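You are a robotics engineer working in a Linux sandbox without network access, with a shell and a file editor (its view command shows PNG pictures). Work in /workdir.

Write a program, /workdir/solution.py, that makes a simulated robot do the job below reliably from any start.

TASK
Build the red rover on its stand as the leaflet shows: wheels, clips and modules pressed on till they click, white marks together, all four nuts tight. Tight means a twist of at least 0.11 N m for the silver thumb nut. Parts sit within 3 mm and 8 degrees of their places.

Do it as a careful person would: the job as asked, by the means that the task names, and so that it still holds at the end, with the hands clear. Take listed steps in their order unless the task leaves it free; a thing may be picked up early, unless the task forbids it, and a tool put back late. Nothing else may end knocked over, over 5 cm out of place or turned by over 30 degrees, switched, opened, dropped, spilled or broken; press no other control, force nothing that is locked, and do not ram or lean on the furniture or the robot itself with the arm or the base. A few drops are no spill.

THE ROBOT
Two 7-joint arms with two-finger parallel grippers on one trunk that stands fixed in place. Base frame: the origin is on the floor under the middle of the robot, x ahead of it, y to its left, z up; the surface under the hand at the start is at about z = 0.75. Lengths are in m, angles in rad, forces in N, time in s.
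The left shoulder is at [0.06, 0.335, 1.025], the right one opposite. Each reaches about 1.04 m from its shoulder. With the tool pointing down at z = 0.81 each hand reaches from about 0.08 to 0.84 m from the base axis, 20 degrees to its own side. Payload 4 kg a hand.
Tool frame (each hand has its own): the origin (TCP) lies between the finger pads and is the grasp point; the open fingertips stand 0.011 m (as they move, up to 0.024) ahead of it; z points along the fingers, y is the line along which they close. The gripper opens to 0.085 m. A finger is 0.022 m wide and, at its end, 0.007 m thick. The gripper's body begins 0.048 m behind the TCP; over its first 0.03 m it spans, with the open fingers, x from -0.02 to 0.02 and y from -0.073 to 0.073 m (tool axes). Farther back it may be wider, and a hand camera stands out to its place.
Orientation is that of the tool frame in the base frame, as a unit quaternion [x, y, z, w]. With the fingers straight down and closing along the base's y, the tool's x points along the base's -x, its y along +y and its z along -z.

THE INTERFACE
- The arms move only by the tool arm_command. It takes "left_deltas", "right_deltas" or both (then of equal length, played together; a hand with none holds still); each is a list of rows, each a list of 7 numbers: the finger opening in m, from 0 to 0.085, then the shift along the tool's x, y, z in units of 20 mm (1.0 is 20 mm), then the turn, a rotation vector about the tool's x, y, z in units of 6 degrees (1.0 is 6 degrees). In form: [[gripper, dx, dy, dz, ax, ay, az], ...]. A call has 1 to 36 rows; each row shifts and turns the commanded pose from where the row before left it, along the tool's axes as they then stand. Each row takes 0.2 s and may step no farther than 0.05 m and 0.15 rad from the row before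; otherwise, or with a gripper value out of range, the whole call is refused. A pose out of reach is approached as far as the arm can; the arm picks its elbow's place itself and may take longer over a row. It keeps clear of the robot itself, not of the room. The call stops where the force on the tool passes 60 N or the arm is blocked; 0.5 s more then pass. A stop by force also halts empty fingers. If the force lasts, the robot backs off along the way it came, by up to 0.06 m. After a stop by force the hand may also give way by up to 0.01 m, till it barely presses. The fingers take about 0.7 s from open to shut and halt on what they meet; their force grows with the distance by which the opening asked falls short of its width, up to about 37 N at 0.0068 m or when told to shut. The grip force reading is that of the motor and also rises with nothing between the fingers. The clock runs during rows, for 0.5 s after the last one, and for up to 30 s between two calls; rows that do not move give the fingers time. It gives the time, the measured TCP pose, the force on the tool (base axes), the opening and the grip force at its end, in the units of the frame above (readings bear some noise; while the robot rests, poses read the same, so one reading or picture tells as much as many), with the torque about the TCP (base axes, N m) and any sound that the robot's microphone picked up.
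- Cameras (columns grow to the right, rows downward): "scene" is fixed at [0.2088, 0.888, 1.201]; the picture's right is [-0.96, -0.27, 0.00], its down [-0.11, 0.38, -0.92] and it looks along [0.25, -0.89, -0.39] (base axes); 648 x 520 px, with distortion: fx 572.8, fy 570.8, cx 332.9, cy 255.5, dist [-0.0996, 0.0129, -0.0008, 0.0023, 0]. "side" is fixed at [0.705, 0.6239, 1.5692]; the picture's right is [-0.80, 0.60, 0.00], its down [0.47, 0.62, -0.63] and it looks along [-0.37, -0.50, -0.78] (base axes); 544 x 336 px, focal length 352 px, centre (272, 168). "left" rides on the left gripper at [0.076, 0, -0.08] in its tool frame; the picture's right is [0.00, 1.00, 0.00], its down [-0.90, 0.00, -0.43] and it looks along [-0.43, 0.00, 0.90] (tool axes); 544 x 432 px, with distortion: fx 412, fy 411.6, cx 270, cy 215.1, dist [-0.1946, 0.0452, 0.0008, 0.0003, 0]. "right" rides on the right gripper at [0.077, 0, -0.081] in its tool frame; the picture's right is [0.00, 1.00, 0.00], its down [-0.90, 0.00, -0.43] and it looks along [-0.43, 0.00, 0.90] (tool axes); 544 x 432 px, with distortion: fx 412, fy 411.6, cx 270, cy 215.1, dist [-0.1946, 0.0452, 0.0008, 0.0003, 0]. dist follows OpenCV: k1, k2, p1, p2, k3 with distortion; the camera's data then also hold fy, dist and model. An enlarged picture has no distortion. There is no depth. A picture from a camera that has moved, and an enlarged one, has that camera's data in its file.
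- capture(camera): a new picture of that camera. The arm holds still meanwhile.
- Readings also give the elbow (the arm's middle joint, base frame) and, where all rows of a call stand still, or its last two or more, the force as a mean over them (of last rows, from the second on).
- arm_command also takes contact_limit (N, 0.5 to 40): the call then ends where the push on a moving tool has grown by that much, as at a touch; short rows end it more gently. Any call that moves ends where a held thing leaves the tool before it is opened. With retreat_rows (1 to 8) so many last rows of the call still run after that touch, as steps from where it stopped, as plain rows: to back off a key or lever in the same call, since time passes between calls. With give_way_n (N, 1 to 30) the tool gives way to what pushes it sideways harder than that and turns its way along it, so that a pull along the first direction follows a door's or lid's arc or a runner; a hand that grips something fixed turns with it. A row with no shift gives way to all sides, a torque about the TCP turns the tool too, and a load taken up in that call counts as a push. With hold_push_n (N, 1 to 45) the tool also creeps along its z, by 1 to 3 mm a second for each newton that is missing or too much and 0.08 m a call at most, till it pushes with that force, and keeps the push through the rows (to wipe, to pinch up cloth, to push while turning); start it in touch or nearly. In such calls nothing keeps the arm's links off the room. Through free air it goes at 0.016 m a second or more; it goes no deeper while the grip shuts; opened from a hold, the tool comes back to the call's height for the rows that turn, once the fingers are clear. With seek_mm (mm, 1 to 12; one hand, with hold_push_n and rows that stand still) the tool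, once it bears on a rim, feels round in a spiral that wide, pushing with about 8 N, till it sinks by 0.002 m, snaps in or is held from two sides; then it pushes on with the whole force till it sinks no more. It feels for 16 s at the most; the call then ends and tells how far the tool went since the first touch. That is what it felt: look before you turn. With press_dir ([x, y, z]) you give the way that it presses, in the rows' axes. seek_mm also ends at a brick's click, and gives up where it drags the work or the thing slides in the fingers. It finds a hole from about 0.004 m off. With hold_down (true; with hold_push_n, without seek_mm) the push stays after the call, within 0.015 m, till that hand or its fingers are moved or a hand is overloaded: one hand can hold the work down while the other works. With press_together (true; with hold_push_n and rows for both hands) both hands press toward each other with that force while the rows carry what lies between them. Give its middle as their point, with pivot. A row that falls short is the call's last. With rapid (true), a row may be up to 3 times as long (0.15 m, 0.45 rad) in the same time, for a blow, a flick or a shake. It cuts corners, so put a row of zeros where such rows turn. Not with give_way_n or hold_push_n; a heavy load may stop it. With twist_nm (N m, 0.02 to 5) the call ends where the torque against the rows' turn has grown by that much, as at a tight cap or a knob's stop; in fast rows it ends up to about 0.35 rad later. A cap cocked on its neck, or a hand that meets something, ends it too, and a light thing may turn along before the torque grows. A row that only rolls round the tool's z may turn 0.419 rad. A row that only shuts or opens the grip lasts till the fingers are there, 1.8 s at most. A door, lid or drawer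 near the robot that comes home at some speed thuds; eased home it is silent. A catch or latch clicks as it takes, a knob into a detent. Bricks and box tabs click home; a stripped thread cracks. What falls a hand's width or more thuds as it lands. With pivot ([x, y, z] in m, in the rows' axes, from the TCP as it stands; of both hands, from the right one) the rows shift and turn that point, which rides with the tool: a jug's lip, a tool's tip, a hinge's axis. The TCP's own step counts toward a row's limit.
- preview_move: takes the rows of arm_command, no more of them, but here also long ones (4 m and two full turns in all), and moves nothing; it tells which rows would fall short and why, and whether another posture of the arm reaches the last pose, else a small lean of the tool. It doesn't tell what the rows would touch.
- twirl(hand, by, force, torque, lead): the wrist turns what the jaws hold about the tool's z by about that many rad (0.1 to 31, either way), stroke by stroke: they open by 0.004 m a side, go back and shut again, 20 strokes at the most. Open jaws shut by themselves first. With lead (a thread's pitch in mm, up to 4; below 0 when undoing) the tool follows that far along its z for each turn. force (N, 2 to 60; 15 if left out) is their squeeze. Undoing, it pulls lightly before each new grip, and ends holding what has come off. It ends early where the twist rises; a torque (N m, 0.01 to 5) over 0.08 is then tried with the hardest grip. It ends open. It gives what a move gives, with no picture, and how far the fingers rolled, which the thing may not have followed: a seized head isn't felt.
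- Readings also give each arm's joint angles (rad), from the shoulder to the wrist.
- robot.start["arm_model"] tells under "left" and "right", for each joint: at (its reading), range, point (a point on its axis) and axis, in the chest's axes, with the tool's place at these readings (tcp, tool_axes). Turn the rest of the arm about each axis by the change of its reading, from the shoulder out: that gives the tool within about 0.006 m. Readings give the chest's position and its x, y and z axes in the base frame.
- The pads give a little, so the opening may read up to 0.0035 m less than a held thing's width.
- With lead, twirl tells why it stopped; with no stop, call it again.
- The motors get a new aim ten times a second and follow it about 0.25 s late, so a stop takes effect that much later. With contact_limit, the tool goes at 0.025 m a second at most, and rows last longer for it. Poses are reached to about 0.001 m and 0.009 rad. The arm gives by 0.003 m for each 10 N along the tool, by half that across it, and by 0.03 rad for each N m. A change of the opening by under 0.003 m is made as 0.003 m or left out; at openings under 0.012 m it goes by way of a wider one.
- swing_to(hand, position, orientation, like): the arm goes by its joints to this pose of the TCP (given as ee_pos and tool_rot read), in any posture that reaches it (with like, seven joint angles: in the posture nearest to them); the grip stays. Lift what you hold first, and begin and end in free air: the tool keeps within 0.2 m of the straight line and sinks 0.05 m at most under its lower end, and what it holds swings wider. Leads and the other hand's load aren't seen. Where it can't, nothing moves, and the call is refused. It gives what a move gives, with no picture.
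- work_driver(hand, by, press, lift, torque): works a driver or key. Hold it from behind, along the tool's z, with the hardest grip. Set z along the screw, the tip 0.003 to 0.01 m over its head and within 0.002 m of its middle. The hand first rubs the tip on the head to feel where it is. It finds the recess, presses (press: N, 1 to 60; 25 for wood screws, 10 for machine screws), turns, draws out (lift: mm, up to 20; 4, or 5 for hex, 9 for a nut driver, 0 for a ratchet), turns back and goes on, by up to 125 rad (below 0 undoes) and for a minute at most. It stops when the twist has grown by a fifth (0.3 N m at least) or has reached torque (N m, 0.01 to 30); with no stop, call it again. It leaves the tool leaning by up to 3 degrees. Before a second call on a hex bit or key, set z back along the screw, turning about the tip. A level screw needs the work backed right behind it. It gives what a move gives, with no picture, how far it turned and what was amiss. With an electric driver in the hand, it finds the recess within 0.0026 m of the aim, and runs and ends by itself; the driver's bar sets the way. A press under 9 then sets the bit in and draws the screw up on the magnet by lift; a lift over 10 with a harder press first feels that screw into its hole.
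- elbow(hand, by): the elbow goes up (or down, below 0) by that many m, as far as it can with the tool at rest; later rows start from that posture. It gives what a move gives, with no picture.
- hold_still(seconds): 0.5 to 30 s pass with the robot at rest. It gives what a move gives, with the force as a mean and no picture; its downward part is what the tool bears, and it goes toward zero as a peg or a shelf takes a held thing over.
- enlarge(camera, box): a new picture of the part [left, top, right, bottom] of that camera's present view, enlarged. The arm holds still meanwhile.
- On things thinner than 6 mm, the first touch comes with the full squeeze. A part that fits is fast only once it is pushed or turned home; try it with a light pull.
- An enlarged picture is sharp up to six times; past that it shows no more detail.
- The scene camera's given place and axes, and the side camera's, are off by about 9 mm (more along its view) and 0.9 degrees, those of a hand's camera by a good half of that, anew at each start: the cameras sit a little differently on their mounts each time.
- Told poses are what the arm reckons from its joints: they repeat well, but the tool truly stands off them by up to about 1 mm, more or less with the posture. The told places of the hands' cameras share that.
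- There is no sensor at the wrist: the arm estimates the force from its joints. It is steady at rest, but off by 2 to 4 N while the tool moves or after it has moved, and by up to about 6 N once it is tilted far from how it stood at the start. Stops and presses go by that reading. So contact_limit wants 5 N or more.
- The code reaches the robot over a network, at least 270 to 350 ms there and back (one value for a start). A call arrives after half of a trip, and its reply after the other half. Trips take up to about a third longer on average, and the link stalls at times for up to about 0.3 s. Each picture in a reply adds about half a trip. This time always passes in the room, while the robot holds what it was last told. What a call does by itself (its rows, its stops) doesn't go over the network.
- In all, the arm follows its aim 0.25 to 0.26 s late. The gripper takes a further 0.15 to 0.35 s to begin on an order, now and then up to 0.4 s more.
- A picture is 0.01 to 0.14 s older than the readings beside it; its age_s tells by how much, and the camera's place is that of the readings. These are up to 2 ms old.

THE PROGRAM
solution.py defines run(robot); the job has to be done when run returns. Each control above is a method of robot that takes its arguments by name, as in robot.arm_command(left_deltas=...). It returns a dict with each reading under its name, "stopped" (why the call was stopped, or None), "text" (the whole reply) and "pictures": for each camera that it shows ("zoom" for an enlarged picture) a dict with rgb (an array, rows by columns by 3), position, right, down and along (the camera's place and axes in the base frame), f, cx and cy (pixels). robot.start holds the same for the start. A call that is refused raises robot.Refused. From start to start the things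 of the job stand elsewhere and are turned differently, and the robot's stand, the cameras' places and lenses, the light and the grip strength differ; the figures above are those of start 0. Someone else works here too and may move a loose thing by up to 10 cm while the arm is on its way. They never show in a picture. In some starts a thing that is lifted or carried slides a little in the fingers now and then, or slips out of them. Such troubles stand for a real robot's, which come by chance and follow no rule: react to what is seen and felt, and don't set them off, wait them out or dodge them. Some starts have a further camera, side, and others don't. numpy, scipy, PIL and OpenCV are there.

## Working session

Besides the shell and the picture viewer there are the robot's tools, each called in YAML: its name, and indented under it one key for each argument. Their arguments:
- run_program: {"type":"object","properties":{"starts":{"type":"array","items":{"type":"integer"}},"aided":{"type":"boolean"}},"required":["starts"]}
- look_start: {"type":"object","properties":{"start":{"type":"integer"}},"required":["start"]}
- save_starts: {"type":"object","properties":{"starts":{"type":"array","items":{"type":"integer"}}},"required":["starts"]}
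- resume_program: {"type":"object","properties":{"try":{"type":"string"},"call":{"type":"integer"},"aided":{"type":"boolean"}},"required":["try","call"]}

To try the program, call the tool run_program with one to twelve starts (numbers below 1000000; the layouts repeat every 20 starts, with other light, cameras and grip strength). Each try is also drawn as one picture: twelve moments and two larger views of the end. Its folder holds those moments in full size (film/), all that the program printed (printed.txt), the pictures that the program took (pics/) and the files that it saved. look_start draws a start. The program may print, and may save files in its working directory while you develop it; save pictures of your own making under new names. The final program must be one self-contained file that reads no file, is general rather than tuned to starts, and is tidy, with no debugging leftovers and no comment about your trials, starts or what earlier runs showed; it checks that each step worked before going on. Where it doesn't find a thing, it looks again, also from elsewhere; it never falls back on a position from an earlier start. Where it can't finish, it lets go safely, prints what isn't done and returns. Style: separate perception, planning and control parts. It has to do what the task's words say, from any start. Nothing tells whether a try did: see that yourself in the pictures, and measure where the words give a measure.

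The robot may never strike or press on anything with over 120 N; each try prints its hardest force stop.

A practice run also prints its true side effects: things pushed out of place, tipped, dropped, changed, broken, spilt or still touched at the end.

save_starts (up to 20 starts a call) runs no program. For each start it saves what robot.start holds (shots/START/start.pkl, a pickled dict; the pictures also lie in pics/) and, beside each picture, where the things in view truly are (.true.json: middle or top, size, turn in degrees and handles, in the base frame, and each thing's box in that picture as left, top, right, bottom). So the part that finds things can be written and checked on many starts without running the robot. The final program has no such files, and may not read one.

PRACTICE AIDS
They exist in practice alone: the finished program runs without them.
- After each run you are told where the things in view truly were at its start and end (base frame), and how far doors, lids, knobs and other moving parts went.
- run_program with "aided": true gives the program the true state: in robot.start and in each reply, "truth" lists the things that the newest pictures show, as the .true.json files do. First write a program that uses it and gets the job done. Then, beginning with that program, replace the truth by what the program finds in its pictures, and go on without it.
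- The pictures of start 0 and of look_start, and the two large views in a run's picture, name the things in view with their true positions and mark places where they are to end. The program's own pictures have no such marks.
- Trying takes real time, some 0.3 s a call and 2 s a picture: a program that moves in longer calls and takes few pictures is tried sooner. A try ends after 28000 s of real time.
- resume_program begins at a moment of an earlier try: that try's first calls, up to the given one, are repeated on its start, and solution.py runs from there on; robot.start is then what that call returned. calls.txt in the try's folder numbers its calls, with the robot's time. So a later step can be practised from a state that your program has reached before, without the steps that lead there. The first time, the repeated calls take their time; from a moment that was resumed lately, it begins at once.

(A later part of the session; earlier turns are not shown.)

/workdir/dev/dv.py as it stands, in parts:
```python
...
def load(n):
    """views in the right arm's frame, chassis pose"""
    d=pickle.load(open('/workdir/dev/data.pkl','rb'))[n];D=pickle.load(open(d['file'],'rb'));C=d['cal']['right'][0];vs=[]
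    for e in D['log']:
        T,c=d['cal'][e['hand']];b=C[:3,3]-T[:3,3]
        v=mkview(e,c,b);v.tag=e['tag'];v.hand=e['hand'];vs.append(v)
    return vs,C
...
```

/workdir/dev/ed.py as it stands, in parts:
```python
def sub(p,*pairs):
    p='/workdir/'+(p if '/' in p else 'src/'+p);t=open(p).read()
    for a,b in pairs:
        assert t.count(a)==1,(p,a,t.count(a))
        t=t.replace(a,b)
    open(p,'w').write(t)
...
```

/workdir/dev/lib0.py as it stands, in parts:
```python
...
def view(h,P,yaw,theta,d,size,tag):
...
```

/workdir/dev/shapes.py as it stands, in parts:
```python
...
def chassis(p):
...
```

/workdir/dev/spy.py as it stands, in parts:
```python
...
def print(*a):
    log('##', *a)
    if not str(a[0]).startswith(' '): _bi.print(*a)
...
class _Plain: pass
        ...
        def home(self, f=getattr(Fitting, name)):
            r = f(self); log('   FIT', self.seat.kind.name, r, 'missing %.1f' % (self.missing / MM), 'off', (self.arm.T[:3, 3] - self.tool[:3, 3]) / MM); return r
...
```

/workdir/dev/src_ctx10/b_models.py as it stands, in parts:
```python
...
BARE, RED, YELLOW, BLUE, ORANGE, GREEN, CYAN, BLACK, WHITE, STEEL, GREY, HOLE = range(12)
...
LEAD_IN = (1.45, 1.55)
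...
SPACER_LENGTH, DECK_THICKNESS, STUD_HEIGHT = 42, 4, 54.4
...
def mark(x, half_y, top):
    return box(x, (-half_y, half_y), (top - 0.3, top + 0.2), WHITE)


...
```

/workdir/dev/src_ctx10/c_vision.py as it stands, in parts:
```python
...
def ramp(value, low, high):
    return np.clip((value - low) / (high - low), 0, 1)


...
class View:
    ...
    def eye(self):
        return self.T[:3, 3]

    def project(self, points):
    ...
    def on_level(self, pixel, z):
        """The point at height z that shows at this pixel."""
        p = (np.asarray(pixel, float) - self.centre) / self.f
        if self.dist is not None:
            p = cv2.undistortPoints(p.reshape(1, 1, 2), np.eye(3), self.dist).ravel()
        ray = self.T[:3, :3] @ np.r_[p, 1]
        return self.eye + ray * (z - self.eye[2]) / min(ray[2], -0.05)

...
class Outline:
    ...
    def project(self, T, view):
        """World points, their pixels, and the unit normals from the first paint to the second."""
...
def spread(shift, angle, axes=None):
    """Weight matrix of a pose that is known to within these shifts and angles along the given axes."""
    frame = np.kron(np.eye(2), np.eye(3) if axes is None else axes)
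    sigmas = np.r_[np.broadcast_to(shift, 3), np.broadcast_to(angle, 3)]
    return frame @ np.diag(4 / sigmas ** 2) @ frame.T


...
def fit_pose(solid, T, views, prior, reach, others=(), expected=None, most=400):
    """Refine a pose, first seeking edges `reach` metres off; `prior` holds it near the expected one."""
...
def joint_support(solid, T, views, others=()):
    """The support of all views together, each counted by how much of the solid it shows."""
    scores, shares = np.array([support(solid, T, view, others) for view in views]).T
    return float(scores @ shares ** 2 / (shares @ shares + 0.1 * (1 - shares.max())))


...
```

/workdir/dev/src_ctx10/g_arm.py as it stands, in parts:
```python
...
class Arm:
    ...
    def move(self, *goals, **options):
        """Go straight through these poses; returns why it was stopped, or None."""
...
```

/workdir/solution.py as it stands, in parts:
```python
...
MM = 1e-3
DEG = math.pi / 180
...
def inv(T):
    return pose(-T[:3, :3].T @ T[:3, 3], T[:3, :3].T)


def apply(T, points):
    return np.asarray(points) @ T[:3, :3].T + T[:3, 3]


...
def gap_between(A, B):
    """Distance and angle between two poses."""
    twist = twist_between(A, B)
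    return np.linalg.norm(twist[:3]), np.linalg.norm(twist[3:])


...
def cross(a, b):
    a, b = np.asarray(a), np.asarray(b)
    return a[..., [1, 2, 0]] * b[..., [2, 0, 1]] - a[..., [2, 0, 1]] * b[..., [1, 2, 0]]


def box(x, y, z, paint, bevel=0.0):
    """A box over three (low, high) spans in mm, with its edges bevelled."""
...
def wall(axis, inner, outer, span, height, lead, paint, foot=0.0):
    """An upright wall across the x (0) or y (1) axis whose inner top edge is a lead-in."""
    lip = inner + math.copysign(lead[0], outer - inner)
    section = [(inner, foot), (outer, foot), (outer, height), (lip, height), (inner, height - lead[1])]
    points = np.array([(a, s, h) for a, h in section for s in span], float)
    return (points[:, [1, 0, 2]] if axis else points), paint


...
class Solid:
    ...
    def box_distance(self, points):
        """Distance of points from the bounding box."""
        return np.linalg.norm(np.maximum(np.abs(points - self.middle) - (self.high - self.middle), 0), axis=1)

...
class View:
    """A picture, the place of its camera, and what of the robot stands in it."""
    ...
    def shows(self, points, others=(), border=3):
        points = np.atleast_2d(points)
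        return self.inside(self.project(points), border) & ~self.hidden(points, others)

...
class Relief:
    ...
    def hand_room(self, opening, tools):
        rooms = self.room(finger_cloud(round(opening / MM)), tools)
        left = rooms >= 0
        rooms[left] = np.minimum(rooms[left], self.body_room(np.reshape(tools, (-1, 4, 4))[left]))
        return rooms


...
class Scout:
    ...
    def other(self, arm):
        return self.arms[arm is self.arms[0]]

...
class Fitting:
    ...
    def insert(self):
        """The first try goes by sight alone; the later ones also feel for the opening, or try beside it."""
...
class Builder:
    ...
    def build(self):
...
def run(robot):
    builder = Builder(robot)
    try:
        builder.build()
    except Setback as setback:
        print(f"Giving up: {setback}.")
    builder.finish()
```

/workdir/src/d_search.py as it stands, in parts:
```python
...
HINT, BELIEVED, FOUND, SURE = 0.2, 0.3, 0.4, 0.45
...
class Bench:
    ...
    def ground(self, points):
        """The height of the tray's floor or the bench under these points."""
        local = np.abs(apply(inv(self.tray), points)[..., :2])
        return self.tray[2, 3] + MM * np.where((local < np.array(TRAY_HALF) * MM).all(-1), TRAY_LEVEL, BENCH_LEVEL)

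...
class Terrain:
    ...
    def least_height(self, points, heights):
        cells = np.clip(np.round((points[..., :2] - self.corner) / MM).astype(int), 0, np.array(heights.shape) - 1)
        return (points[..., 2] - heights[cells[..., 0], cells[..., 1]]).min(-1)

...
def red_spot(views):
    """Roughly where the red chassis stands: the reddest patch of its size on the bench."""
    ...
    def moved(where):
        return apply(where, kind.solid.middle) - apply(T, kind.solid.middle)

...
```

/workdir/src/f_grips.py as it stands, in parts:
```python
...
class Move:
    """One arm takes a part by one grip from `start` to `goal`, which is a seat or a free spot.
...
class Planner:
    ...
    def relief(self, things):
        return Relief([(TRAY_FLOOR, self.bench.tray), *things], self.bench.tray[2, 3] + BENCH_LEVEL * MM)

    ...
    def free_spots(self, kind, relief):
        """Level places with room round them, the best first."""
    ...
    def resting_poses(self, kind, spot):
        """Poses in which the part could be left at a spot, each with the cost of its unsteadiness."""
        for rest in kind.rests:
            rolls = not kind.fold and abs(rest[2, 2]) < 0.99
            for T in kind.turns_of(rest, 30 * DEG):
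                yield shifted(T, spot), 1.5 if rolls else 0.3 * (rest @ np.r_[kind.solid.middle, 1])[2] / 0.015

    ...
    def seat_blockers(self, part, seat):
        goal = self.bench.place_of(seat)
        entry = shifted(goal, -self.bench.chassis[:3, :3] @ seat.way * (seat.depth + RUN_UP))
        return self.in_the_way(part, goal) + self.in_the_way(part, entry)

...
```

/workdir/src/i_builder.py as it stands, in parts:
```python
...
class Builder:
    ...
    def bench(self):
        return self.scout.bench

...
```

```bash
cd /workdir && export OMP_NUM_THREADS=1 && cat dev/build.py && python3 dev/build.py && head -50 solution.py && awk 'length>125' solution.py | wc -l && awk 'length>130 {print FILENAME": "FNR": "length}' src/*.py; grep -n "#" solution.py | grep -v "# ====" | head -60; grep -n "open(\|pickle\|print(" solution.py; python3 -m pyflakes solution.py 2>&1 | head
```

```text
"""python3 dev/build.py [extra.py ...]: concatenate src/*.py (and dev extras) into solution.py"""
import sys,glob,re
parts=[]
for f in sorted(glob.glob('/workdir/src/[a-z]_*.py'))+sys.argv[1:]:
    t=re.sub(r'^from [a-z]_\w+ import \*\n+','',open(f).read(),flags=re.M)
    parts.append(t.strip('\n'))
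open('/workdir/solution.py','w').write('\n\n\n'.join(parts)+'\n')
compile(open('/workdir/solution.py').read(),'solution.py','exec')
print(sum(p.count('\n')+3 for p in parts),'lines')
2685 lines
import collections
import contextlib
import functools
import itertools
import math
import re
from dataclasses import dataclass, field

import cv2
import numpy as np
from scipy.spatial import ConvexHull
from scipy.spatial.transform import Rotation

MM = 1e-3
DEG = math.pi / 180
X, Y, Z = np.eye(3)


# ======================================================================================
# Geometry: rigid transforms and solids made of convex pieces
# ======================================================================================

def unit(v):
    v = np.asarray(v, float)
    return v / np.linalg.norm(v)


def rot(vector):
    """Rotation matrix of a rotation vector."""
    return cv2.Rodrigues(np.asarray(vector, float))[0]


def rotvec(matrix):
    return Rotation.from_matrix(matrix[:3, :3]).as_rotvec()


def pose(position=(0, 0, 0), rotation=None):
    T = np.eye(4)
    T[:3, 3] = position
    if rotation is not None:
        T[:3, :3] = rotation
    return T


def turn(vector):
    return pose(rotation=rot(vector))


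def inv(T):
    return pose(-T[:3, :3].T @ T[:3, 3], T[:3, :3].T)
3
src/f_grips.py: 352: 131
20:# Geometry: rigid transforms and solids made of convex pieces
236:# Models: the gripper, the kit and the leaflet's steps (lengths in mm)
545:# Perception: fitting the models' edges to pictures
899:# Perception: finding things on the bench
1389:# Planning: reach and routes
1580:# Planning: grips, and which part goes where next
1978:# Control: one arm and its camera
2130:# Control: looking round
2277:# Control: putting a held part into its seat
2483:# Control: building the rover
2515:        print(f"Trying again: {setback}.")
2648:            print(f"The {part.kind.name} is fast, but the pictures do not show it well.")
2665:                print(f"The {arm.side} hand is not parked: {setback}.")
2667:        print("Not fitted: " + ", ".join(missing) + "." if missing else "The rover is built.")
2682:        print(f"Giving up: {setback}.")
python3.13: No module named pyflakes
```

```bash
cd /workdir && cat src/g_arm.py src/h_scout.py; cat dev/smoke.py | head -30
```

```text
from f_grips import *


# ======================================================================================
# Control: one arm and its camera
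# ======================================================================================

class Setback(Exception):
    """A step did not go as planned."""


class Refusal(Setback):
    """The robot would not take a command."""


class Slipped(Setback):
    """The part has left the fingers."""


@dataclass
class Load:
    """A part in the fingers, its pose in the tool frame and the width by which it is held."""
    part: Part
    T: np.ndarray
    width: float


class Arm:
    LONGEST_CALL = 36

    def __init__(self, robot, side):
        self.robot, self.side = robot, side
        self.outward = Y if side == "left" else -Y
        start = robot.start
        self.chain = Chain(start["arm_model"][side], pose(start["chest position"], np.transpose(start["chest axes"])))
        self.correction, self.bias = np.eye(4), np.zeros(3)
        self.opening, self.load, self.parked = FULLY_OPEN, None, False
        self.clicked = self.popped = False
        self.note(start)

    def note(self, reply):
        """Take in the readings of a reply; returns why its call was stopped, or None."""
        self.reply = reply
        self.T = pose(self.reading("ee_pos") + self.bias, Rotation.from_quat(self.reading("tool_rot")).as_matrix())
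        self.q, self.width = self.reading("joint angles"), float(self.reading("grip_width"))
        self.clicked |= bool(re.search(r"heard:.*(snap|click)", reply["text"]))
        self.popped |= bool(re.search(r"heard:.*pop", reply["text"]))
        if self.load and self.width < self.load.width - 6 * MM:
            raise Slipped(f"the {self.load.part.kind.name} has left the fingers")
        return reply["stopped"]

    def reading(self, name):
        return np.array(self.reply[f"{self.side}_{name}"])

    @property
    def span(self):
        """How far apart the fingers truly stand."""
        return self.load.width if self.load else min(self.width, FULLY_OPEN)

    def command(self, control, **arguments):
        try:
            return self.note(getattr(self.robot, control)(**arguments))
        except self.robot.Refused as refusal:
            raise Refusal(f"{control} was refused for the {self.side} arm: {refusal}") from None

    def play(self, rows, **options):
        return self.command("arm_command", **{f"{self.side}_deltas": rows}, **options)

    def move(self, *goals, **options):
        """Go straight through these poses; returns why it was stopped, or None."""
        path = [T for A, B in zip([self.T, *goals], goals) for T in straight(A, B)]
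        steps = [inv(A) @ B for A, B in zip([self.T, *path], path)]
        rows = [[self.opening, *(step[:3, 3] / 0.02).tolist(), *(rotvec(step) / (6 * DEG)).tolist()] for step in steps]
        for first in range(0, len(rows), self.LONGEST_CALL):
            if self.play(rows[first:first + self.LONGEST_CALL], **options):
                break
        return self.reply["stopped"]

    def rise(self, height):
        return self.move(shifted(self.T, height * Z))

    def stay(self, count=1, **options):
        return self.play([[self.opening, 0, 0, 0, 0, 0, 0]] * count, **options)

    def rest(self, seconds=0.5):
        self.command("hold_still", seconds=seconds)

    def relax(self):
        """Stop pushing: make the pose that the hand has the one that it aims at."""
        self.swing(self.T, self.q, splits=0)

    def set_fingers(self, opening):
        if abs(opening - self.opening) > 1e-4:
            self.opening = float(opening)
            self.stay()

    def press(self, way, force, count, **options):
        """Push along a direction of the base frame with this force for so many rows."""
        return self.stay(count, hold_push_n=force, press_dir=(way @ self.T[:3, :3]).tolist(), **options)

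    def aim(self, way):
        """How to press so that a firm push acts along `way`: an arm that bears down also shoves outward."""
        return unit(way + 0.2 * way[2] * unit((self.T[:3, 3] - self.chain.points[1]) * (1, 1, 0)))

    def twirl(self, **how):
        """Turn what is between the fingers; returns why that ended, or None, and how far they have rolled."""
        stopped = self.command("twirl", hand=self.side, **how)
        self.opening = min(self.width, FULLY_OPEN)
        rolled = re.search(r"fingers rolled: *(-?[\d.]+)", self.reply["text"])
        return stopped, float(rolled[1]) if rolled else 0.0

    def unload(self):
        """Take the held part to be lying where the hand has it; returns the part."""
        load, self.load = self.load, None
        load.part.put(self.T @ load.T)
        return load.part

    def swing(self, goal, posture, splits=2):
        """Go by the joints, in halves where the whole way is refused."""
        try:
            return self.command("swing_to", hand=self.side, position=(goal[:3, 3] - self.bias).tolist(),
                                orientation=Rotation.from_matrix(goal[:3, :3]).as_quat().tolist(), like=posture.tolist())
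        except Refusal:
            if not splits:
                raise
        halfway = (self.q + posture) / 2
        return (self.swing(shifted(self.chain.forward(halfway)[0][0], self.bias), halfway, splits - 1)
                or self.swing(goal, posture, splits - 1))

    def solids(self):
        return hand_solids(self.span, self.T)

    def way_to(self, goal, relief):
        load = apply(self.load.T, self.load.part.kind.solid.skin(5 * MM)) if self.load else None
        return route(self.chain, self.T, self.q, goal, relief, self.span, load)

    def travel(self, goal, relief, stops=None):
        """Go to a pose over the top of everything."""
        stops = stops or self.way_to(goal, relief)
        if not stops:
            raise Setback(f"the {self.side} arm has no free way")
        self.parked = False
        stopped = ((not np.allclose(stops[0], self.T) and self.move(stops[0]))
                   or any(self.swing(stop, self.chain.solve(stop)[0][0]) for stop in stops[1:])
                   or (not np.allclose(stops[-1], goal) and self.move(goal)))
        if stopped:
            raise Setback(f"the {self.side} arm was stopped on its way: {self.reply['stopped']}")

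    def capture(self):
        self.rest()
        picture = self.robot.capture(camera=self.side)["pictures"][self.side]
        self.T[:3, :3] = (View(picture).told @ inv(CAMERA_IN_TOOL))[:3, :3]
        return View(picture, apply(self.T, CAMERA_IN_TOOL[:3, 3]), self.correction, self.solids()[:1])
from g_arm import *


# ======================================================================================
# Control: looking round
# ======================================================================================

class Scout:
    """Moves the hands' cameras about and keeps the picture of the bench up to date."""

    CALIBRATION_VIEWS = {"right": ((0, 25), (-90, 25), (-180, 25), (-270, 65)),
                         "left": ((-90, 65), (0, 25), (-180, 25), (-270, 25))}
    SURVEY_VIEWS = [(-0.02, y, -180) for y in (0.1, 0.28, 0.44)] + [(0.11, y, 0) for y in (0.44, 0.28, 0.1)]
    UNSEEN = Solid([box((-400, 400), (-900, 900), (-100, 90), BARE), box((190, 400), (-900, 900), (0, 220), BARE)])

    def __init__(self, robot):
        self.robot = robot
        self.arms = [Arm(robot, side) for side in ("right", "left")]
        self.bench = self.planner = None
        self.centre = red_spot([View(picture) for picture in robot.start["pictures"].values()])

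    def relief(self, extra=()):
        if self.planner is None:
            return Relief([(self.UNSEEN, pose(self.centre))], self.centre[2])
        return self.planner.relief([*self.bench.things(), *extra])

    def park(self, arm, extra=()):
        if not arm.parked:
            yaw = -100 * DEG if arm.side == "left" else -170 * DEG
            arm.travel(pose([0.3, 0, 1.1] + 0.55 * arm.outward, upright_tool(yaw)), self.relief(extra))
            arm.parked = True

    def other(self, arm):
        return self.arms[arm is self.arms[0]]

    def make_way(self, arm):
        self.park(self.other(arm))

    def look_at(self, arm, point, distance, yaw, slant):
        """A picture of a point from about the wanted side; a list, as there may be no way to get one."""
        self.make_way(arm)
        arm.set_fingers(FULLY_OPEN)
        relief = self.relief()
        for goal in viewpoints(arm.chain, point, distance, yaw * DEG, slant * DEG)[:40]:
            way = relief.hand_room(FULLY_OPEN, goal)[0] >= WIDE_BERTH and arm.way_to(goal, relief)
            if way:
                arm.travel(goal, relief, way)
                return [arm.capture()]
        return []

    def calibrate_on_chassis(self, arm):
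        """Find the chassis and, by it, the true seat of the hand's camera; returns the pictures."""
        views, chassis = [], self.bench and self.bench.chassis
        for yaw, slant in self.CALIBRATION_VIEWS[arm.side]:
            views += self.look_at(arm, self.centre, 0.32, yaw, slant)
            if chassis is None and views:
                score, found = find_chassis(views[-1], self.centre)
                if score > BELIEVED:
                    chassis, self.centre = pose(found[:3, 3], rot(heading(found) * Z)), found[:3, 3]
        if chassis is None:
            raise Setback("the chassis was not found")
        pads = pad_view(views)
        mount = rough_mount(pads)
        for view in views:
            view.T = view.told @ mount
        chassis = fit_pose(CHASSIS, chassis, views, spread([0.02, 0.02, 0.01], [0.002, 0.002, 0.1]), 0.01)
        chassis, arm.correction = calibrate(views, pads, chassis, mount)
        if joint_support(CHASSIS, chassis, views) < BELIEVED:
            raise Setback(f"the {arm.side} camera could not be calibrated")
        self.bench = self.bench or Bench(chassis)
        offset = self.bench.chassis[:3, 3] - chassis[:3, 3]
        arm.bias, arm.T = arm.bias + offset, shifted(arm.T, offset)
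        for view in views:
            view.T = shifted(view.T, offset)
        return views

    def scan_side(self, arm):
        """Pictures of the half of the bench that lies on this arm's side."""
        return [view for ahead, aside, yaw in self.SURVEY_VIEWS for view in
                self.look_at(arm, self.centre + [ahead, 0, -0.025] + aside * arm.outward, 0.38, yaw, 20)]

    def survey(self):
        views = []
        for arm in self.arms:
            views += self.calibrate_on_chassis(arm) + self.scan_side(arm)
            if self.bench.leaflet is None:
                views += self.look_at(arm, self.centre + [0.22, -0.03, 0.08], 0.5, 0, 55)
                self.bench.leaflet = find_leaflet(views, self.bench)[1]
        self.planner = Planner(self.bench, [arm.chain for arm in self.arms])
        for any_rest, kind in itertools.product((False, True), KIT):
            missing = [part for part in self.bench.parts if part.kind is kind and part.T is None]
            fits = find_parts(kind, len(missing), views, self.bench, self.centre, 1.0, any_rest) if missing else ()
            for part, (score, T) in zip(missing, fits):
                part.T = T if score > BELIEVED else None

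    def look_round(self, point, distance, slant, yaws):
        """Pictures of a point from several sides, by the hand that is better placed for it."""
        arm = self.arms[int(point[1] > (0.15 if self.arms[1].parked else -0.15))]
        return [view for yaw in yaws for view in self.look_at(arm, point, distance, yaw, slant)]

    def find_in_seats(self, part, seats, views):
        """Where a lost part is, if it has stayed on one of these seats: (support, pose), or else None."""
        others = self.bench.things()
        fits = [seen_in_seat(seat, views, self.bench, others, raised) for seat in seats if seat.kind is part.kind
                for raised in np.arange(0, min(seat.depth, 0.023) + MM, 2.5 * MM)]
        score, T = best_of((score - self.bench.doubt(part.kind, T), T) for score, T in fits)
        if score > 1.2 * BELIEVED and not any(overlaps(part.kind.solid, T, other.kind.solid, other.T)
                                              for other in self.bench.loose()):
            return max(score, FOUND), T

    def searches_round(self, point, radius, views):
        """Searches for a part near a point: lying as usual, lying anyhow, and fallen onto the rover."""
        searches = [dict(views=views, centre=point, radius=radius, any_rest=any_rest) for any_rest in (False, True)]
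        top = self.bench.top()[1][:3, 3]
        if np.linalg.norm((point - top)[:2]) < radius + 0.06:
            searches.append(dict(views=views, centre=top, radius=0.11, any_rest=True,
                                 levels=top[2] + np.arange(0, 50, 7) * MM))
        return searches

    def track_down(self, kind, searches):
        """Look closely at what the searches turn up, till something clearly is such a part: (support, pose)."""
        fits = []
        leads = [fit for search in searches for fit in find_parts(kind, 2, bench=self.bench, **search) if fit[0] > HINT]
        for _, T in apart(leads, kind.solid, [], 4):
            views = self.look_round(apply(T, kind.solid.middle), 0.2 + kind.solid.radius, 25, (0, -90, -180, -270))
            fits.append(identify_at(kind, T, views or searches[0]["views"], self.bench))
            if fits[-1][0] > FOUND:
                break
            if fits[-1][0] < BELIEVED:
                self.bench.letdowns.append((kind, T))
        return best_of(fits)

    def find_again(self, part, seats):
        """Look for a part that is not where it was, first round that place, and for neighbours that have moved too."""
        bench, views, best, part.sought = self.bench, [], (BELIEVED, None), True
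        if part.last_seen is not None:
            point = np.r_[part.last_seen[:2], bench.ground(part.last_seen)]
            views = self.look_round(point, 0.38, 18, (0, -90, -180))
            nearby = self.searches_round(point, 0.14, views)
            for other in bench.loose():
                if np.linalg.norm(other.middle - point) < 0.16 and has_gone(other, views, bench):
                    other.lose()
                    other.T = best_of([(FOUND, None), self.track_down(other.kind, nearby[:2])])[1]
            best = best_of([best, self.find_in_seats(part, seats, views) or self.track_down(part.kind, nearby)])
        if best[0] < FOUND:
            views += [view for arm in self.arms for view in self.scan_side(arm)]
            best = best_of([best, self.track_down(part.kind, self.searches_round(self.centre, 1.0, views))])
        part.T = best[1]
"""runs the built solution.py against a kinematic fake robot with stubbed perception (catches crashes only)"""
import sys,os,pickle;sys.path[:0]=['/workdir'];os.makedirs('/tmp/smoke',exist_ok=True);os.chdir('/tmp/smoke')
import solution as S
from solution import *
n=int(sys.argv[1]);rng=np.random.default_rng(n);TROUBLE=float(sys.argv[2]) if len(sys.argv)>2 else 0
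st=pickle.load(open(f'/workdir/shots/{n%20}/start.pkl','rb'));F=pickle.load(open(f'/workdir/dev/seen{n}.pkl','rb'))
kinds=[k for k,c in KIT.items() for _ in range(c)]
class Robot:
    class Refused(Exception): pass
    def __init__(s):
        s.start=st;s.r={k:v for k,v in st.items()};s.r['clock']=0
        s.ch={h:Chain(st['arm_model'][h],pose(st['chest position'],np.transpose(st['chest axes']))) for h in('left','right')}
    def T(s,h): return pose(s.r[h+'_ee_pos'],Rotation.from_quat(s.r[h+'_tool_rot']).as_matrix())
    def set(s,h,T): s.r.update({h+'_ee_pos':T[:3,3].copy(),h+'_tool_rot':Rotation.from_matrix(T[:3,:3]).as_quat(),h+'_joint angles':s.ch[h].solve(T)[0][0]})
    def out(s,text='',stopped=None): s.r['clock']+=1;return dict(s.r,text=text,stopped=stopped)
    def arm_command(s,left_deltas=None,right_deltas=None,hold_push_n=0,**k):
        h='left' if left_deltas else 'right';T=s.T(h);rows=left_deltas or right_deltas
        for r in rows: T=T@pose(np.array(r[1:4])*.02,rot(np.array(r[4:])*6*DEG))
        s.set(h,T);w=s.r[h+'_grip_width'];o=rows[-1][0]
        s.r[h+'_grip_width']=o if o>0 else (W[0] if W[0] and 0<w<.084 else w if w<.08 and W[1]==h else 0)
        if o==0 and W[0] and 0<w<.084: W[:]=0,h
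        elif o>0 and W[1]==h: W[1]=None
        return s.out('heard: snap' if hold_push_n>20 and not k.get('hold_down') and rng.random()>3*TROUBLE else '')
    def swing_to(s,hand,position,orientation,like):
        s.set(hand,pose(position,Rotation.from_quat(orientation).as_matrix()))
        if W[1]==hand and rng.random()<TROUBLE/5: s.r[hand+'_grip_width']=0;W[1]=None
        return s.out()
    def hold_still(s,seconds): return s.out()
    def twirl(s,hand,**k): return s.out('fingers rolled: 31','torque asked')
    def capture(s,camera):
```

```bash
cd /workdir && export OMP_NUM_THREADS=1 && python3 - <<'EOF'
import re
p='src/a_base.py';t=open(p).read()
doc='''"""Builds the red rover on its stand with two arms, as the leaflet shows.

The steps: motors, clips, wheels, line sensor and battery, spacers, deck, thumb nuts, then beacon, sonar and controller.

Perception  fits the edges of solid models to the hand cameras' pictures, after calibrating them on the chassis.
Planning    chooses the arm, the grip and the route for each part, with a regrip on the bench where one is needed.
Control     picks, inserts, presses and tightens; it checks each step by sound, touch and sight, and tries again
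            where a part has moved, slipped or not gone home.
"""

'''
if not t.startswith('"""'): open(p,'w').write(doc+t)
EOF
awk 'length>120 {print FILENAME": "FNR": "length": "$0}' src/*.py | cut -c1-175
python3 - <<'EOF'
import ast,re,subprocess
subprocess.run(['python3','/workdir/dev/build.py'])
s=open('/workdir/solution.py').read();t=ast.parse(s)
names=set()
for n in ast.walk(t):
    if isinstance(n,(ast.FunctionDef,ast.ClassDef)): names.add(n.name)
for n in t.body+[m for c in t.body if isinstance(c,ast.ClassDef) for m in c.body]:
    if isinstance(n,ast.Assign):
        for x in n.targets:
            for y in ast.walk(x):
                if isinstance(y,ast.Name): names.add(y.id)
print('unused:',[n for n in names if len(re.findall(r'\b'+n+r'\b',s))<2])
EOF
```

```text
src/b_models.py: 83: 121:         pieces.append(wall(0, x + end * 33, x + end * 35.9, (side * (y - 12.4), side * (y + 12.4)), 8.6, LEAD_IN, BLACK))
src/b_models.py: 117: 121:     pieces = [box((-6, 6), (-22, 22), (0, 12), BLACK), box((-8, 8), (-24, 24), (12, 14), GREEN), mark((3.5, 7.8), 7, 14)]
src/b_models.py: 265: 121:               [(1, (-1, 1), (-6.5, 6.5), (0, SPACER_LENGTH)), (2, (-5, 5), (-4, 4), (0, SPACER_LENGTH))], two_ended=True)
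src/c_vision.py: 282: 122:     grid = np.stack(np.meshgrid(*(np.linspace(a, b, 2 * across + 1)[1::2] for a, b in zip(flat.min(0), flat.max(0)))), -1)
src/d_search.py: 113: 125:         return np.linalg.norm(cross(rest, way)) < 4 * MM and rest @ way < seat.depth + MM and gap_between(place, T)[1] < 0.35
src/d_search.py: 147: 125:         self.near = [(other, where) for other, where in others if other.box_distance(apply(inv(where), [middle]))[0] < reach]
src/d_search.py: 161: 121:             falls = self.least_height(middle + (self.cloud - self.solid.middle) @ turns.transpose(0, 2, 1), self.heights)
src/d_search.py: 213: 124:         return np.stack([view.project(points + 5e-3 * axis) - view.project(points - 5e-3 * axis) for axis in (X, Y)]) / 1e-2
src/d_search.py: 220: 122:         u, v = (np.clip((level @ skew[..., k] + pixels[:, k] + drift[..., k, None]).astype(np.int32), 0, view.size[k] - 1)
src/d_search.py: 264: 124:     points = np.stack(np.meshgrid(np.arange(0.15, 0.9, step), np.arange(-0.6, 0.6, step), 0.78, indexing="ij"), -1)[:, :, 0]
src/d_search.py: 407: 122:     return len(seeing) > 1 and joint_support(solid, fit_pose(solid, part.T, seeing, spread(2 * MM, 0.05), 3 * MM, others),
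src/d_search.py: 445: 128:         return 0.04 + 0.1 * ramp(np.linalg.norm(moved(where)[:2]), MM, 3 * MM) + 0.1 * ramp(gap_between(T, where)[1], 0.05, 0.3)
src/f_grips.py: 262: 124:         """A move that brings an overturned part nearer to its usual way of lying; it may be let go just over the ground."""
src/f_grips.py: 277: 124:         places = [place for spot in self.free_spots(part.kind, relief)[:2] for place in self.resting_poses(part.kind, spot)]
src/f_grips.py: 317: 126:                 moves.append(Move(totals.min() + 40 / wider, part, hand, inv(part.T) @ tools[index], 0, (0, 0), part.T, goal))
src/f_grips.py: 337: 122:             fitting = entered or [seat for seat in seats if seat.kind is part.kind and not self.seat_blockers(part, seat)]
src/f_grips.py: 352: 131:                 best = cheapest([best, *(last_resort(part, source, relief) for part, source, _, relief in tried if source.choice)])
src/f_grips.py: 375: 121:         """Where shut fingertips can bear on the rover's rear: the best pose for each way to lean from the other hand."""
src/f_grips.py: 390: 121:         return [tools[lean, costs[lean].argmin()] for lean in np.argsort(costs.min(1)) if np.isfinite(costs[lean].min())]
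src/g_arm.py: 122: 121:                                 orientation=Rotation.from_matrix(goal[:3, :3]).as_quat().tolist(), like=posture.tolist())
src/i_builder.py: 58: 123:             self.feeling, self.sidestep = attempt > 0 and not self.seat.beside, self.scout.bench.chassis[:3, :3] @ sidestep
src/i_builder.py: 294: 124:         if shift > 5 * MM or angle > 10 * DEG or self.scout.planner.relief(others).hand_room(move.openings[0], tool)[0] < 0:
2695 lines
unused: ['on_level', '__post_init__', 'PAD_LENGTH']
```

```bash
cd /workdir && export OMP_NUM_THREADS=1 && cp solution.py /tmp/before.py && grep -n -A6 "def on_level" src/*.py; grep -n "PAD_LENGTH" src/*.py; grep -ln "on_level\|PAD_LENGTH" dev/*.py | tr '\n' ' '; for x in b_models:83 b_models:117 b_models:265 c_vision:282 d_search:113 d_search:147 d_search:161 d_search:213 d_search:220 d_search:264 d_search:407 d_search:445; do f=${x%:*}; n=${x#*:}; echo "--- $x"; sed -n "${n},$((n+1))p" src/$f.py; done
```

```text
src/c_vision.py:74:    def on_level(self, pixel, z):
src/c_vision.py-75-        """The point at height z that shows at this pixel."""
src/c_vision.py-76-        p = (np.asarray(pixel, float) - self.centre) / self.f
src/c_vision.py-77-        if self.dist is not None:
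src/c_vision.py-78-            p = cv2.undistortPoints(p.reshape(1, 1, 2), np.eye(3), self.dist).ravel()
src/c_vision.py-79-        ray = self.T[:3, :3] @ np.r_[p, 1]
src/c_vision.py-80-        return self.eye + ray * (z - self.eye[2]) / min(ray[2], -0.05)
src/b_models.py:11:PAD_LENGTH = 37 * MM
dev/sol_bg.py dev/t12.py --- b_models:83
        pieces.append(wall(0, x + end * 33, x + end * 35.9, (side * (y - 12.4), side * (y + 12.4)), 8.6, LEAD_IN, BLACK))
        pieces += [wall(1, side * y + end * 9.8, side * y + end * 12.4, span, 5.7, LEAD_IN, BLACK)
--- b_models:117
    pieces = [box((-6, 6), (-22, 22), (0, 12), BLACK), box((-8, 8), (-24, 24), (12, 14), GREEN), mark((3.5, 7.8), 7, 14)]
    return pieces + [box((-5.5, 1.7), (y - 3.6, y + 3.6), (14, 18.6), BLUE, 0.7) for y in (-15, 0, 15)]
--- b_models:265
              [(1, (-1, 1), (-6.5, 6.5), (0, SPACER_LENGTH)), (2, (-5, 5), (-4, 4), (0, SPACER_LENGTH))], two_ended=True)
DECK = Kind("deck", deck_pieces(), ORANGE, 1, [Z],
--- c_vision:282
    grid = np.stack(np.meshgrid(*(np.linspace(a, b, 2 * across + 1)[1::2] for a, b in zip(flat.min(0), flat.max(0)))), -1)
    rays = solid.middle + grid.reshape(-1, 2) @ frame - eye
--- d_search:113
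        return np.linalg.norm(cross(rest, way)) < 4 * MM and rest @ way < seat.depth + MM and gap_between(place, T)[1] < 0.35

--- d_search:147
        self.near = [(other, where) for other, where in others if other.box_distance(apply(inv(where), [middle]))[0] < reach]
        self.floor = np.float32(bench.ground(np.stack(np.meshgrid(xs, ys, 0, indexing="ij"), -1)[:, :, 0]))
--- d_search:161
            falls = self.least_height(middle + (self.cloud - self.solid.middle) @ turns.transpose(0, 2, 1), self.heights)
            R = turns[np.argmax(falls - 1e-5 * (np.arange(len(turns)) > 0))]
--- d_search:213
        return np.stack([view.project(points + 5e-3 * axis) - view.project(points - 5e-3 * axis) for axis in (X, Y)]) / 1e-2

--- d_search:220
        u, v = (np.clip((level @ skew[..., k] + pixels[:, k] + drift[..., k, None]).astype(np.int32), 0, view.size[k] - 1)
                for k in (0, 1))
--- d_search:264
    points = np.stack(np.meshgrid(np.arange(0.15, 0.9, step), np.arange(-0.6, 0.6, step), 0.78, indexing="ij"), -1)[:, :, 0]
    shares = paint_map(views, RED, points)
--- d_search:407
    return len(seeing) > 1 and joint_support(solid, fit_pose(solid, part.T, seeing, spread(2 * MM, 0.05), 3 * MM, others),
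                                             seeing, others) < 0.7 * BELIEVED
--- d_search:445
        return 0.04 + 0.1 * ramp(np.linalg.norm(moved(where)[:2]), MM, 3 * MM) + 0.1 * ramp(gap_between(T, where)[1], 0.05, 0.3)
```

```bash
cd /workdir && export OMP_NUM_THREADS=1 && cat dev/ed.py && sed -n 70,83p src/c_vision.py && sed -n 7,14p src/b_models.py && cd dev && python3 - <<'EOF'
from ed import *
sub('b_models.py',
("        pieces.append(wall(0, x + end * 33, x + end * 35.9, (side * (y - 12.4), side * (y + 12.4)), 8.6, LEAD_IN, BLACK))",
 "        pieces.append(wall(0, x + end * 33, x + end * 35.9, (side * (y - 12.4), side * (y + 12.4)), 8.6,\n                           LEAD_IN, BLACK))"),
("box((-8, 8), (-24, 24), (12, 14), GREEN), mark((3.5, 7.8), 7, 14)]","box((-8, 8), (-24, 24), (12, 14), GREEN),\n              mark((3.5, 7.8), 7, 14)]"),
("(0, SPACER_LENGTH))], two_ended=True)","(0, SPACER_LENGTH))],\n              two_ended=True)"),
("PAD_LENGTH = 37 * MM\n",""))
sub('c_vision.py',
("    grid = np.stack(np.meshgrid(*(np.linspace(a, b, 2 * across + 1)[1::2] for a, b in zip(flat.min(0), flat.max(0)))), -1)",
 "    lines = [np.linspace(low, high, 2 * across + 1)[1::2] for low, high in zip(flat.min(0), flat.max(0))]\n    grid = np.stack(np.meshgrid(*lines), -1)"),
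('''    def on_level(self, pixel, z):
        """The point at height z that shows at this pixel."""
        p = (np.asarray(pixel, float) - self.centre) / self.f
        if self.dist is not None:
            p = cv2.undistortPoints(p.reshape(1, 1, 2), np.eye(3), self.dist).ravel()
        ray = self.T[:3, :3] @ np.r_[p, 1]
        return self.eye + ray * (z - self.eye[2]) / min(ray[2], -0.05)

''',''))
sub('d_search.py',
("        return np.linalg.norm(cross(rest, way)) < 4 * MM and rest @ way < seat.depth + MM and gap_between(place, T)[1] < 0.35",
 "        return (np.linalg.norm(cross(rest, way)) < 4 * MM and rest @ way < seat.depth + MM\n                and gap_between(place, T)[1] < 0.35)"),
("for other, where in others if other.box_distance(apply(inv(where), [middle]))[0] < reach]","for other, where in others\n                     if other.box_distance(apply(inv(where), [middle]))[0] < reach]"),
("            falls = self.least_height(middle + (self.cloud - self.solid.middle) @ turns.transpose(0, 2, 1), self.heights)",
 "            clouds = middle + (self.cloud - self.solid.middle) @ turns.transpose(0, 2, 1)\n            falls = self.least_height(clouds, self.heights)"),
("view.project(points - 5e-3 * axis) for axis in (X, Y)]) / 1e-2","view.project(points - 5e-3 * axis)\n                         for axis in (X, Y)]) / 1e-2"),
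(".astype(np.int32), 0, view.size[k] - 1)\n                for k in (0, 1))",".astype(np.int32),\n                        0, view.size[k] - 1) for k in (0, 1))"),
('''    points = np.stack(np.meshgrid(np.arange(0.15, 0.9, step), np.arange(-0.6, 0.6, step), 0.78, indexing="ij"), -1)[:, :, 0]''',
 '''    xs, ys = np.arange(0.15, 0.9, step), np.arange(-0.6, 0.6, step)\n    points = np.stack(np.meshgrid(xs, ys, 0.78, indexing="ij"), -1)[:, :, 0]'''),
("    return len(seeing) > 1 and joint_support(solid, fit_pose(solid, part.T, seeing, spread(2 * MM, 0.05), 3 * MM, others),\n                                             seeing, others) < 0.7 * BELIEVED",
 "    if len(seeing) < 2:\n        return False\n    T = fit_pose(solid, part.T, seeing, spread(2 * MM, 0.05), 3 * MM, others)\n    return joint_support(solid, T, seeing, others) < 0.7 * BELIEVED"),
("        return 0.04 + 0.1 * ramp(np.linalg.norm(moved(where)[:2]), MM, 3 * MM) + 0.1 * ramp(gap_between(T, where)[1], 0.05, 0.3)",
 "        return (0.04 + 0.1 * ramp(np.linalg.norm(moved(where)[:2]), MM, 3 * MM)\n                + 0.1 * ramp(gap_between(T, where)[1], 0.05, 0.3))"))
sub('f_grips.py',
('"""A move that brings an overturned part nearer to its usual way of lying; it may be let go just over the ground."""','"""A move that brings an overturned part nearer to its usual way of lying; it may be let go a little high."""'),
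("        places = [place for spot in self.free_spots(part.kind, relief)[:2] for place in self.resting_poses(part.kind, spot)]",
 "        spots = self.free_spots(part.kind, relief)[:2]\n        places = [place for spot in spots for place in self.resting_poses(part.kind, spot)]"),
("                moves.append(Move(totals.min() + 40 / wider, part, hand, inv(part.T) @ tools[index], 0, (0, 0), part.T, goal))",
 "                grip = inv(part.T) @ tools[index]\n                moves.append(Move(totals.min() + 40 / wider, part, hand, grip, 0, (0, 0), part.T, goal))"),
("[seat for seat in seats if seat.kind is part.kind and not self.seat_blockers(part, seat)]","[seat for seat in seats\n                                  if seat.kind is part.kind and not self.seat_blockers(part, seat)]"),
("*(last_resort(part, source, relief) for part, source, _, relief in tried if source.choice)])","*(last_resort(part, source, relief)\n                                         for part, source, _, relief in tried if source.choice)])"),
("rover's rear: the best pose for each way to lean from the other hand.","rover's rear: the best pose for each lean from the other hand."),
("for lean in np.argsort(costs.min(1)) if np.isfinite(costs[lean].min())]","for lean in np.argsort(costs.min(1))\n                if np.isfinite(costs[lean].min())]"))
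sub('g_arm.py',(".as_quat().tolist(), like=posture.tolist())",".as_quat().tolist(),\n                                like=posture.tolist())"))
sub('i_builder.py',
("            self.feeling, self.sidestep = attempt > 0 and not self.seat.beside, self.scout.bench.chassis[:3, :3] @ sidestep",
 "            self.feeling = attempt > 0 and not self.seat.beside\n            self.sidestep = self.scout.bench.chassis[:3, :3] @ sidestep"),
("        if shift > 5 * MM or angle > 10 * DEG or self.scout.planner.relief(others).hand_room(move.openings[0], tool)[0] < 0:",
 "        cramped = self.scout.planner.relief(others).hand_room(move.openings[0], tool)[0] < 0\n        if shift > 5 * MM or angle > 10 * DEG or cramped:"))
EOF
cd /workdir && python3 dev/build.py && awk 'length>120' solution.py | wc -l; diff <(python3 -c "import ast;print(ast.unparse(ast.parse(open('/tmp/before.py').read())))") <(python3 -c "import ast;print(ast.unparse(ast.parse(open('solution.py').read())))") | cut -c1-200; sed -n '/^def has_gone/,/^def sight/p' src/d_search.py; grep -n -B8 -A6 "lines = \[np.linspace(low" src/c_vision.py
```

```text
def sub(p,*pairs):
    p='/workdir/'+(p if '/' in p else 'src/'+p);t=open(p).read()
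    for a,b in pairs:
        assert t.count(a)==1,(p,a,t.count(a))
        t=t.replace(a,b)
    open(p,'w').write(t)
def between(p,a,b,new):
    p='/workdir/'+(p if '/' in p else 'src/'+p);t=open(p).read();assert t.count(a)==1,(a,t.count(a));i=t.index(a);j=t.index(b,i+1) if b else len(t)
    open(p,'w').write(t[:i]+new+t[j:])
            r2 = np.minimum((p * p).sum(-1, keepdims=True), 4)
            p = (p * (1 + r2 * (k1 + r2 * (k2 + r2 * k3))) + 2 * p * (p @ [p2, p1])[..., None] + r2 * [p2, p1])
        return p * self.f + self.centre

    def on_level(self, pixel, z):
        """The point at height z that shows at this pixel."""
        p = (np.asarray(pixel, float) - self.centre) / self.f
        if self.dist is not None:
            p = cv2.undistortPoints(p.reshape(1, 1, 2), np.eye(3), self.dist).ravel()
        ray = self.T[:3, :3] @ np.r_[p, 1]
        return self.eye + ray * (z - self.eye[2]) / min(ray[2], -0.05)

    def scale(self, point):
        """Pixels for each metre at this point."""

BARE, RED, YELLOW, BLUE, ORANGE, GREEN, CYAN, BLACK, WHITE, STEEL, GREY, HOLE = range(12)

PAD_HALF_WIDTH = 11 * MM
PAD_LENGTH = 37 * MM
FULLY_OPEN = 0.085
CAMERA_IN_TOOL = pose([0.0768, 0, -0.0815], rot(-0.4448 * Y) @ rot(90 * DEG * Z))

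2706 lines
0
213d212
< PAD_LENGTH = 37 * MM
493,500d491
<     def on_level(self, pixel, z):
<         """The point at height z that shows at this pixel."""
<         p = (np.asarray(pixel, float) - self.centre) / self.f
<         if self.dist is not None:
<             p = cv2.undistortPoints(p.reshape(1, 1, 2), np.eye(3), self.dist).ravel()
<         ray = self.T[:3, :3] @ np.r_[p, 1]
<         return self.eye + ray * (z - self.eye[2]) / min(ray[2], -0.05)
< 
687c678,679
<     grid = np.stack(np.meshgrid(*(np.linspace(a, b, 2 * across + 1)[1::2] for a, b in zip(flat.min(0), flat.max(0)))), -1)
---
>     lines = [np.linspace(low, high, 2 * across + 1)[1::2] for low, high in zip(flat.min(0), flat.max(0))]
>     grid = np.stack(np.meshgrid(*lines), -1)
899c891,892
<             falls = self.least_height(middle + (self.cloud - self.solid.middle) @ turns.transpose(0, 2, 1), self.heights)
---
>             clouds = middle + (self.cloud - self.solid.middle) @ turns.transpose(0, 2, 1)
>             falls = self.least_height(clouds, self.heights)
989c982,983
<     points = np.stack(np.meshgrid(np.arange(0.15, 0.9, step), np.arange(-0.6, 0.6, step), 0.78, indexing='ij'), -1)[:, :, 0]
---
>     xs, ys = (np.arange(0.15, 0.9, step), np.arange(-0.6, 0.6, step))
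>     points = np.stack(np.meshgrid(xs, ys, 0.78, indexing='ij'), -1)[:, :, 0]
1115c1109,1112
<     return len(seeing) > 1 and joint_support(solid, fit_pose(solid, part.T, seeing, spread(2 * MM, 0.05), 3 * MM, others), seeing, others) < 0.7 * BELIEVED
---
>     if len(seeing) < 2:
>         return False
>     T = fit_pose(solid, part.T, seeing, spread(2 * MM, 0.05), 3 * MM, others)
>     return joint_support(solid, T, seeing, others) < 0.7 * BELIEVED
1599c1596
<         """A move that brings an overturned part nearer to its usual way of lying; it may be let go just over the ground."""
---
>         """A move that brings an overturned part nearer to its usual way of lying; it may be let go a little high."""
1612c1609,1610
<         places = [place for spot in self.free_spots(part.kind, relief)[:2] for place in self.resting_poses(part.kind, spot)]
---
>         spots = self.free_spots(part.kind, relief)[:2]
>         places = [place for spot in spots for place in self.resting_poses(part.kind, spot)]
1649c1647,1648
<                 moves.append(Move(totals.min() + 40 / wider, part, hand, inv(part.T) @ tools[index], 0, (0, 0), part.T, goal))
---
>                 grip = inv(part.T) @ tools[index]
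>                 moves.append(Move(totals.min() + 40 / wider, part, hand, grip, 0, (0, 0), part.T, goal))
1703c1702
<         """Where shut fingertips can bear on the rover's rear: the best pose for each way to lean from the other hand."""
---
>         """Where shut fingertips can bear on the rover's rear: the best pose for each lean from the other hand."""
2052c2051,2052
<             self.feeling, self.sidestep = (attempt > 0 and (not self.seat.beside), self.scout.bench.chassis[:3, :3] @ sidestep)
---
>             self.feeling = attempt > 0 and (not self.seat.beside)
>             self.sidestep = self.scout.bench.chassis[:3, :3] @ sidestep
2282c2282,2283
<         if shift > 5 * MM or angle > 10 * DEG or self.scout.planner.relief(others).hand_room(move.openings[0], tool)[0] < 0:
---
>         cramped = self.scout.planner.relief(others).hand_room(move.openings[0], tool)[0] < 0
>         if shift > 5 * MM or angle > 10 * DEG or cramped:
def has_gone(part, views, bench):
    """Whether views that show a part's place well do not show the part."""
    solid, others = part.kind.solid, bench.things(but=part)
    seeing = [view for view in views if face_points(solid, part.T, view, others)[2] > 0.7]
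    if len(seeing) < 2:
        return False
    T = fit_pose(solid, part.T, seeing, spread(2 * MM, 0.05), 3 * MM, others)
    return joint_support(solid, T, seeing, others) < 0.7 * BELIEVED


def sight(kind, T, view, bench, others):
266-
267-def face_points(solid, T, view, others=(), across=12):
268-    """Points spread over the visible faces of a solid, and their paints."""
269-    eye = apply(inv(T), view.eye)
270-    toward = unit(solid.middle - eye)
271-    u = unit(cross(toward, [0.3, 0.5, 0.8]))
272-    frame = np.array([u, cross(toward, u)])
273-    flat = (solid.vertices - solid.middle) @ frame.T
274:    lines = [np.linspace(low, high, 2 * across + 1)[1::2] for low, high in zip(flat.min(0), flat.max(0))]
275-    grid = np.stack(np.meshgrid(*lines), -1)
276-    rays = solid.middle + grid.reshape(-1, 2) @ frame - eye
277-    ranges, faces = solid.cast(eye, rays)
278-    hit = np.isfinite(ranges)
279-    points = eye + rays[hit] * ranges[hit, None]
280-    keep = view.shows(apply(T, points), others)
```

```bash
cd /workdir && export OMP_NUM_THREADS=1 && sed -n '/^def red_spot/,/^def find_chassis/p' src/d_search.py && grep -n -B8 -A5 "clouds = middle" src/d_search.py && cd dev && (timeout 200 python3 smoke.py 9 0.1 | tail -4) & cd /workdir/dev; timeout 100 python3 - <<'EOF'
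import sys,pickle;sys.path.insert(0,'/workdir')
from solution import *
for n in (0,5):
    st=pickle.load(open(f'/workdir/shots/{n}/start.pkl','rb'))
    print(red_spot([View(p) for p in st['pictures'].values()]))
EOF
wait
```

```text
def red_spot(views):
    """Roughly where the red chassis stands: the reddest patch of its size on the bench."""
    step = 0.005
    xs, ys = np.arange(0.15, 0.9, step), np.arange(-0.6, 0.6, step)
    points = np.stack(np.meshgrid(xs, ys, 0.78, indexing="ij"), -1)[:, :, 0]
    shares = paint_map(views, RED, points)
    scores = cv2.GaussianBlur(shares, (0, 0), 0.045 / step) - cv2.GaussianBlur(shares, (0, 0), 0.12 / step)
    return points[np.unravel_index(scores.argmax(), scores.shape)]


def find_chassis(view, middle):
155-        cells = np.clip(np.round((points[..., :2] - self.corner) / MM).astype(int), 0, np.array(heights.shape) - 1)
156-        return (points[..., 2] - heights[cells[..., 0], cells[..., 1]]).min(-1)
157-
158-    def let_down(self, T):
159-        """The pose in which the part comes to rest from T."""
160-        middle, R = apply(T, self.solid.middle), T[:3, :3]
161-        for step in np.repeat([5, 2.5, 1], 4) * DEG:
162-            turns = np.array([R] + [rot(step * axis) @ R for axis in self.TIPS])
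163:            clouds = middle + (self.cloud - self.solid.middle) @ turns.transpose(0, 2, 1)
164-            falls = self.least_height(clouds, self.heights)
165-            R = turns[np.argmax(falls - 1e-5 * (np.arange(len(turns)) > 0))]
166-        return pose(middle - falls.max() * Z - R @ self.solid.middle, R)
167-
168-    def misfit(self, T):
[ 0.46  -0.025  0.78 ]
[ 0.565 -0.14   0.78 ]
The rover is built.
```

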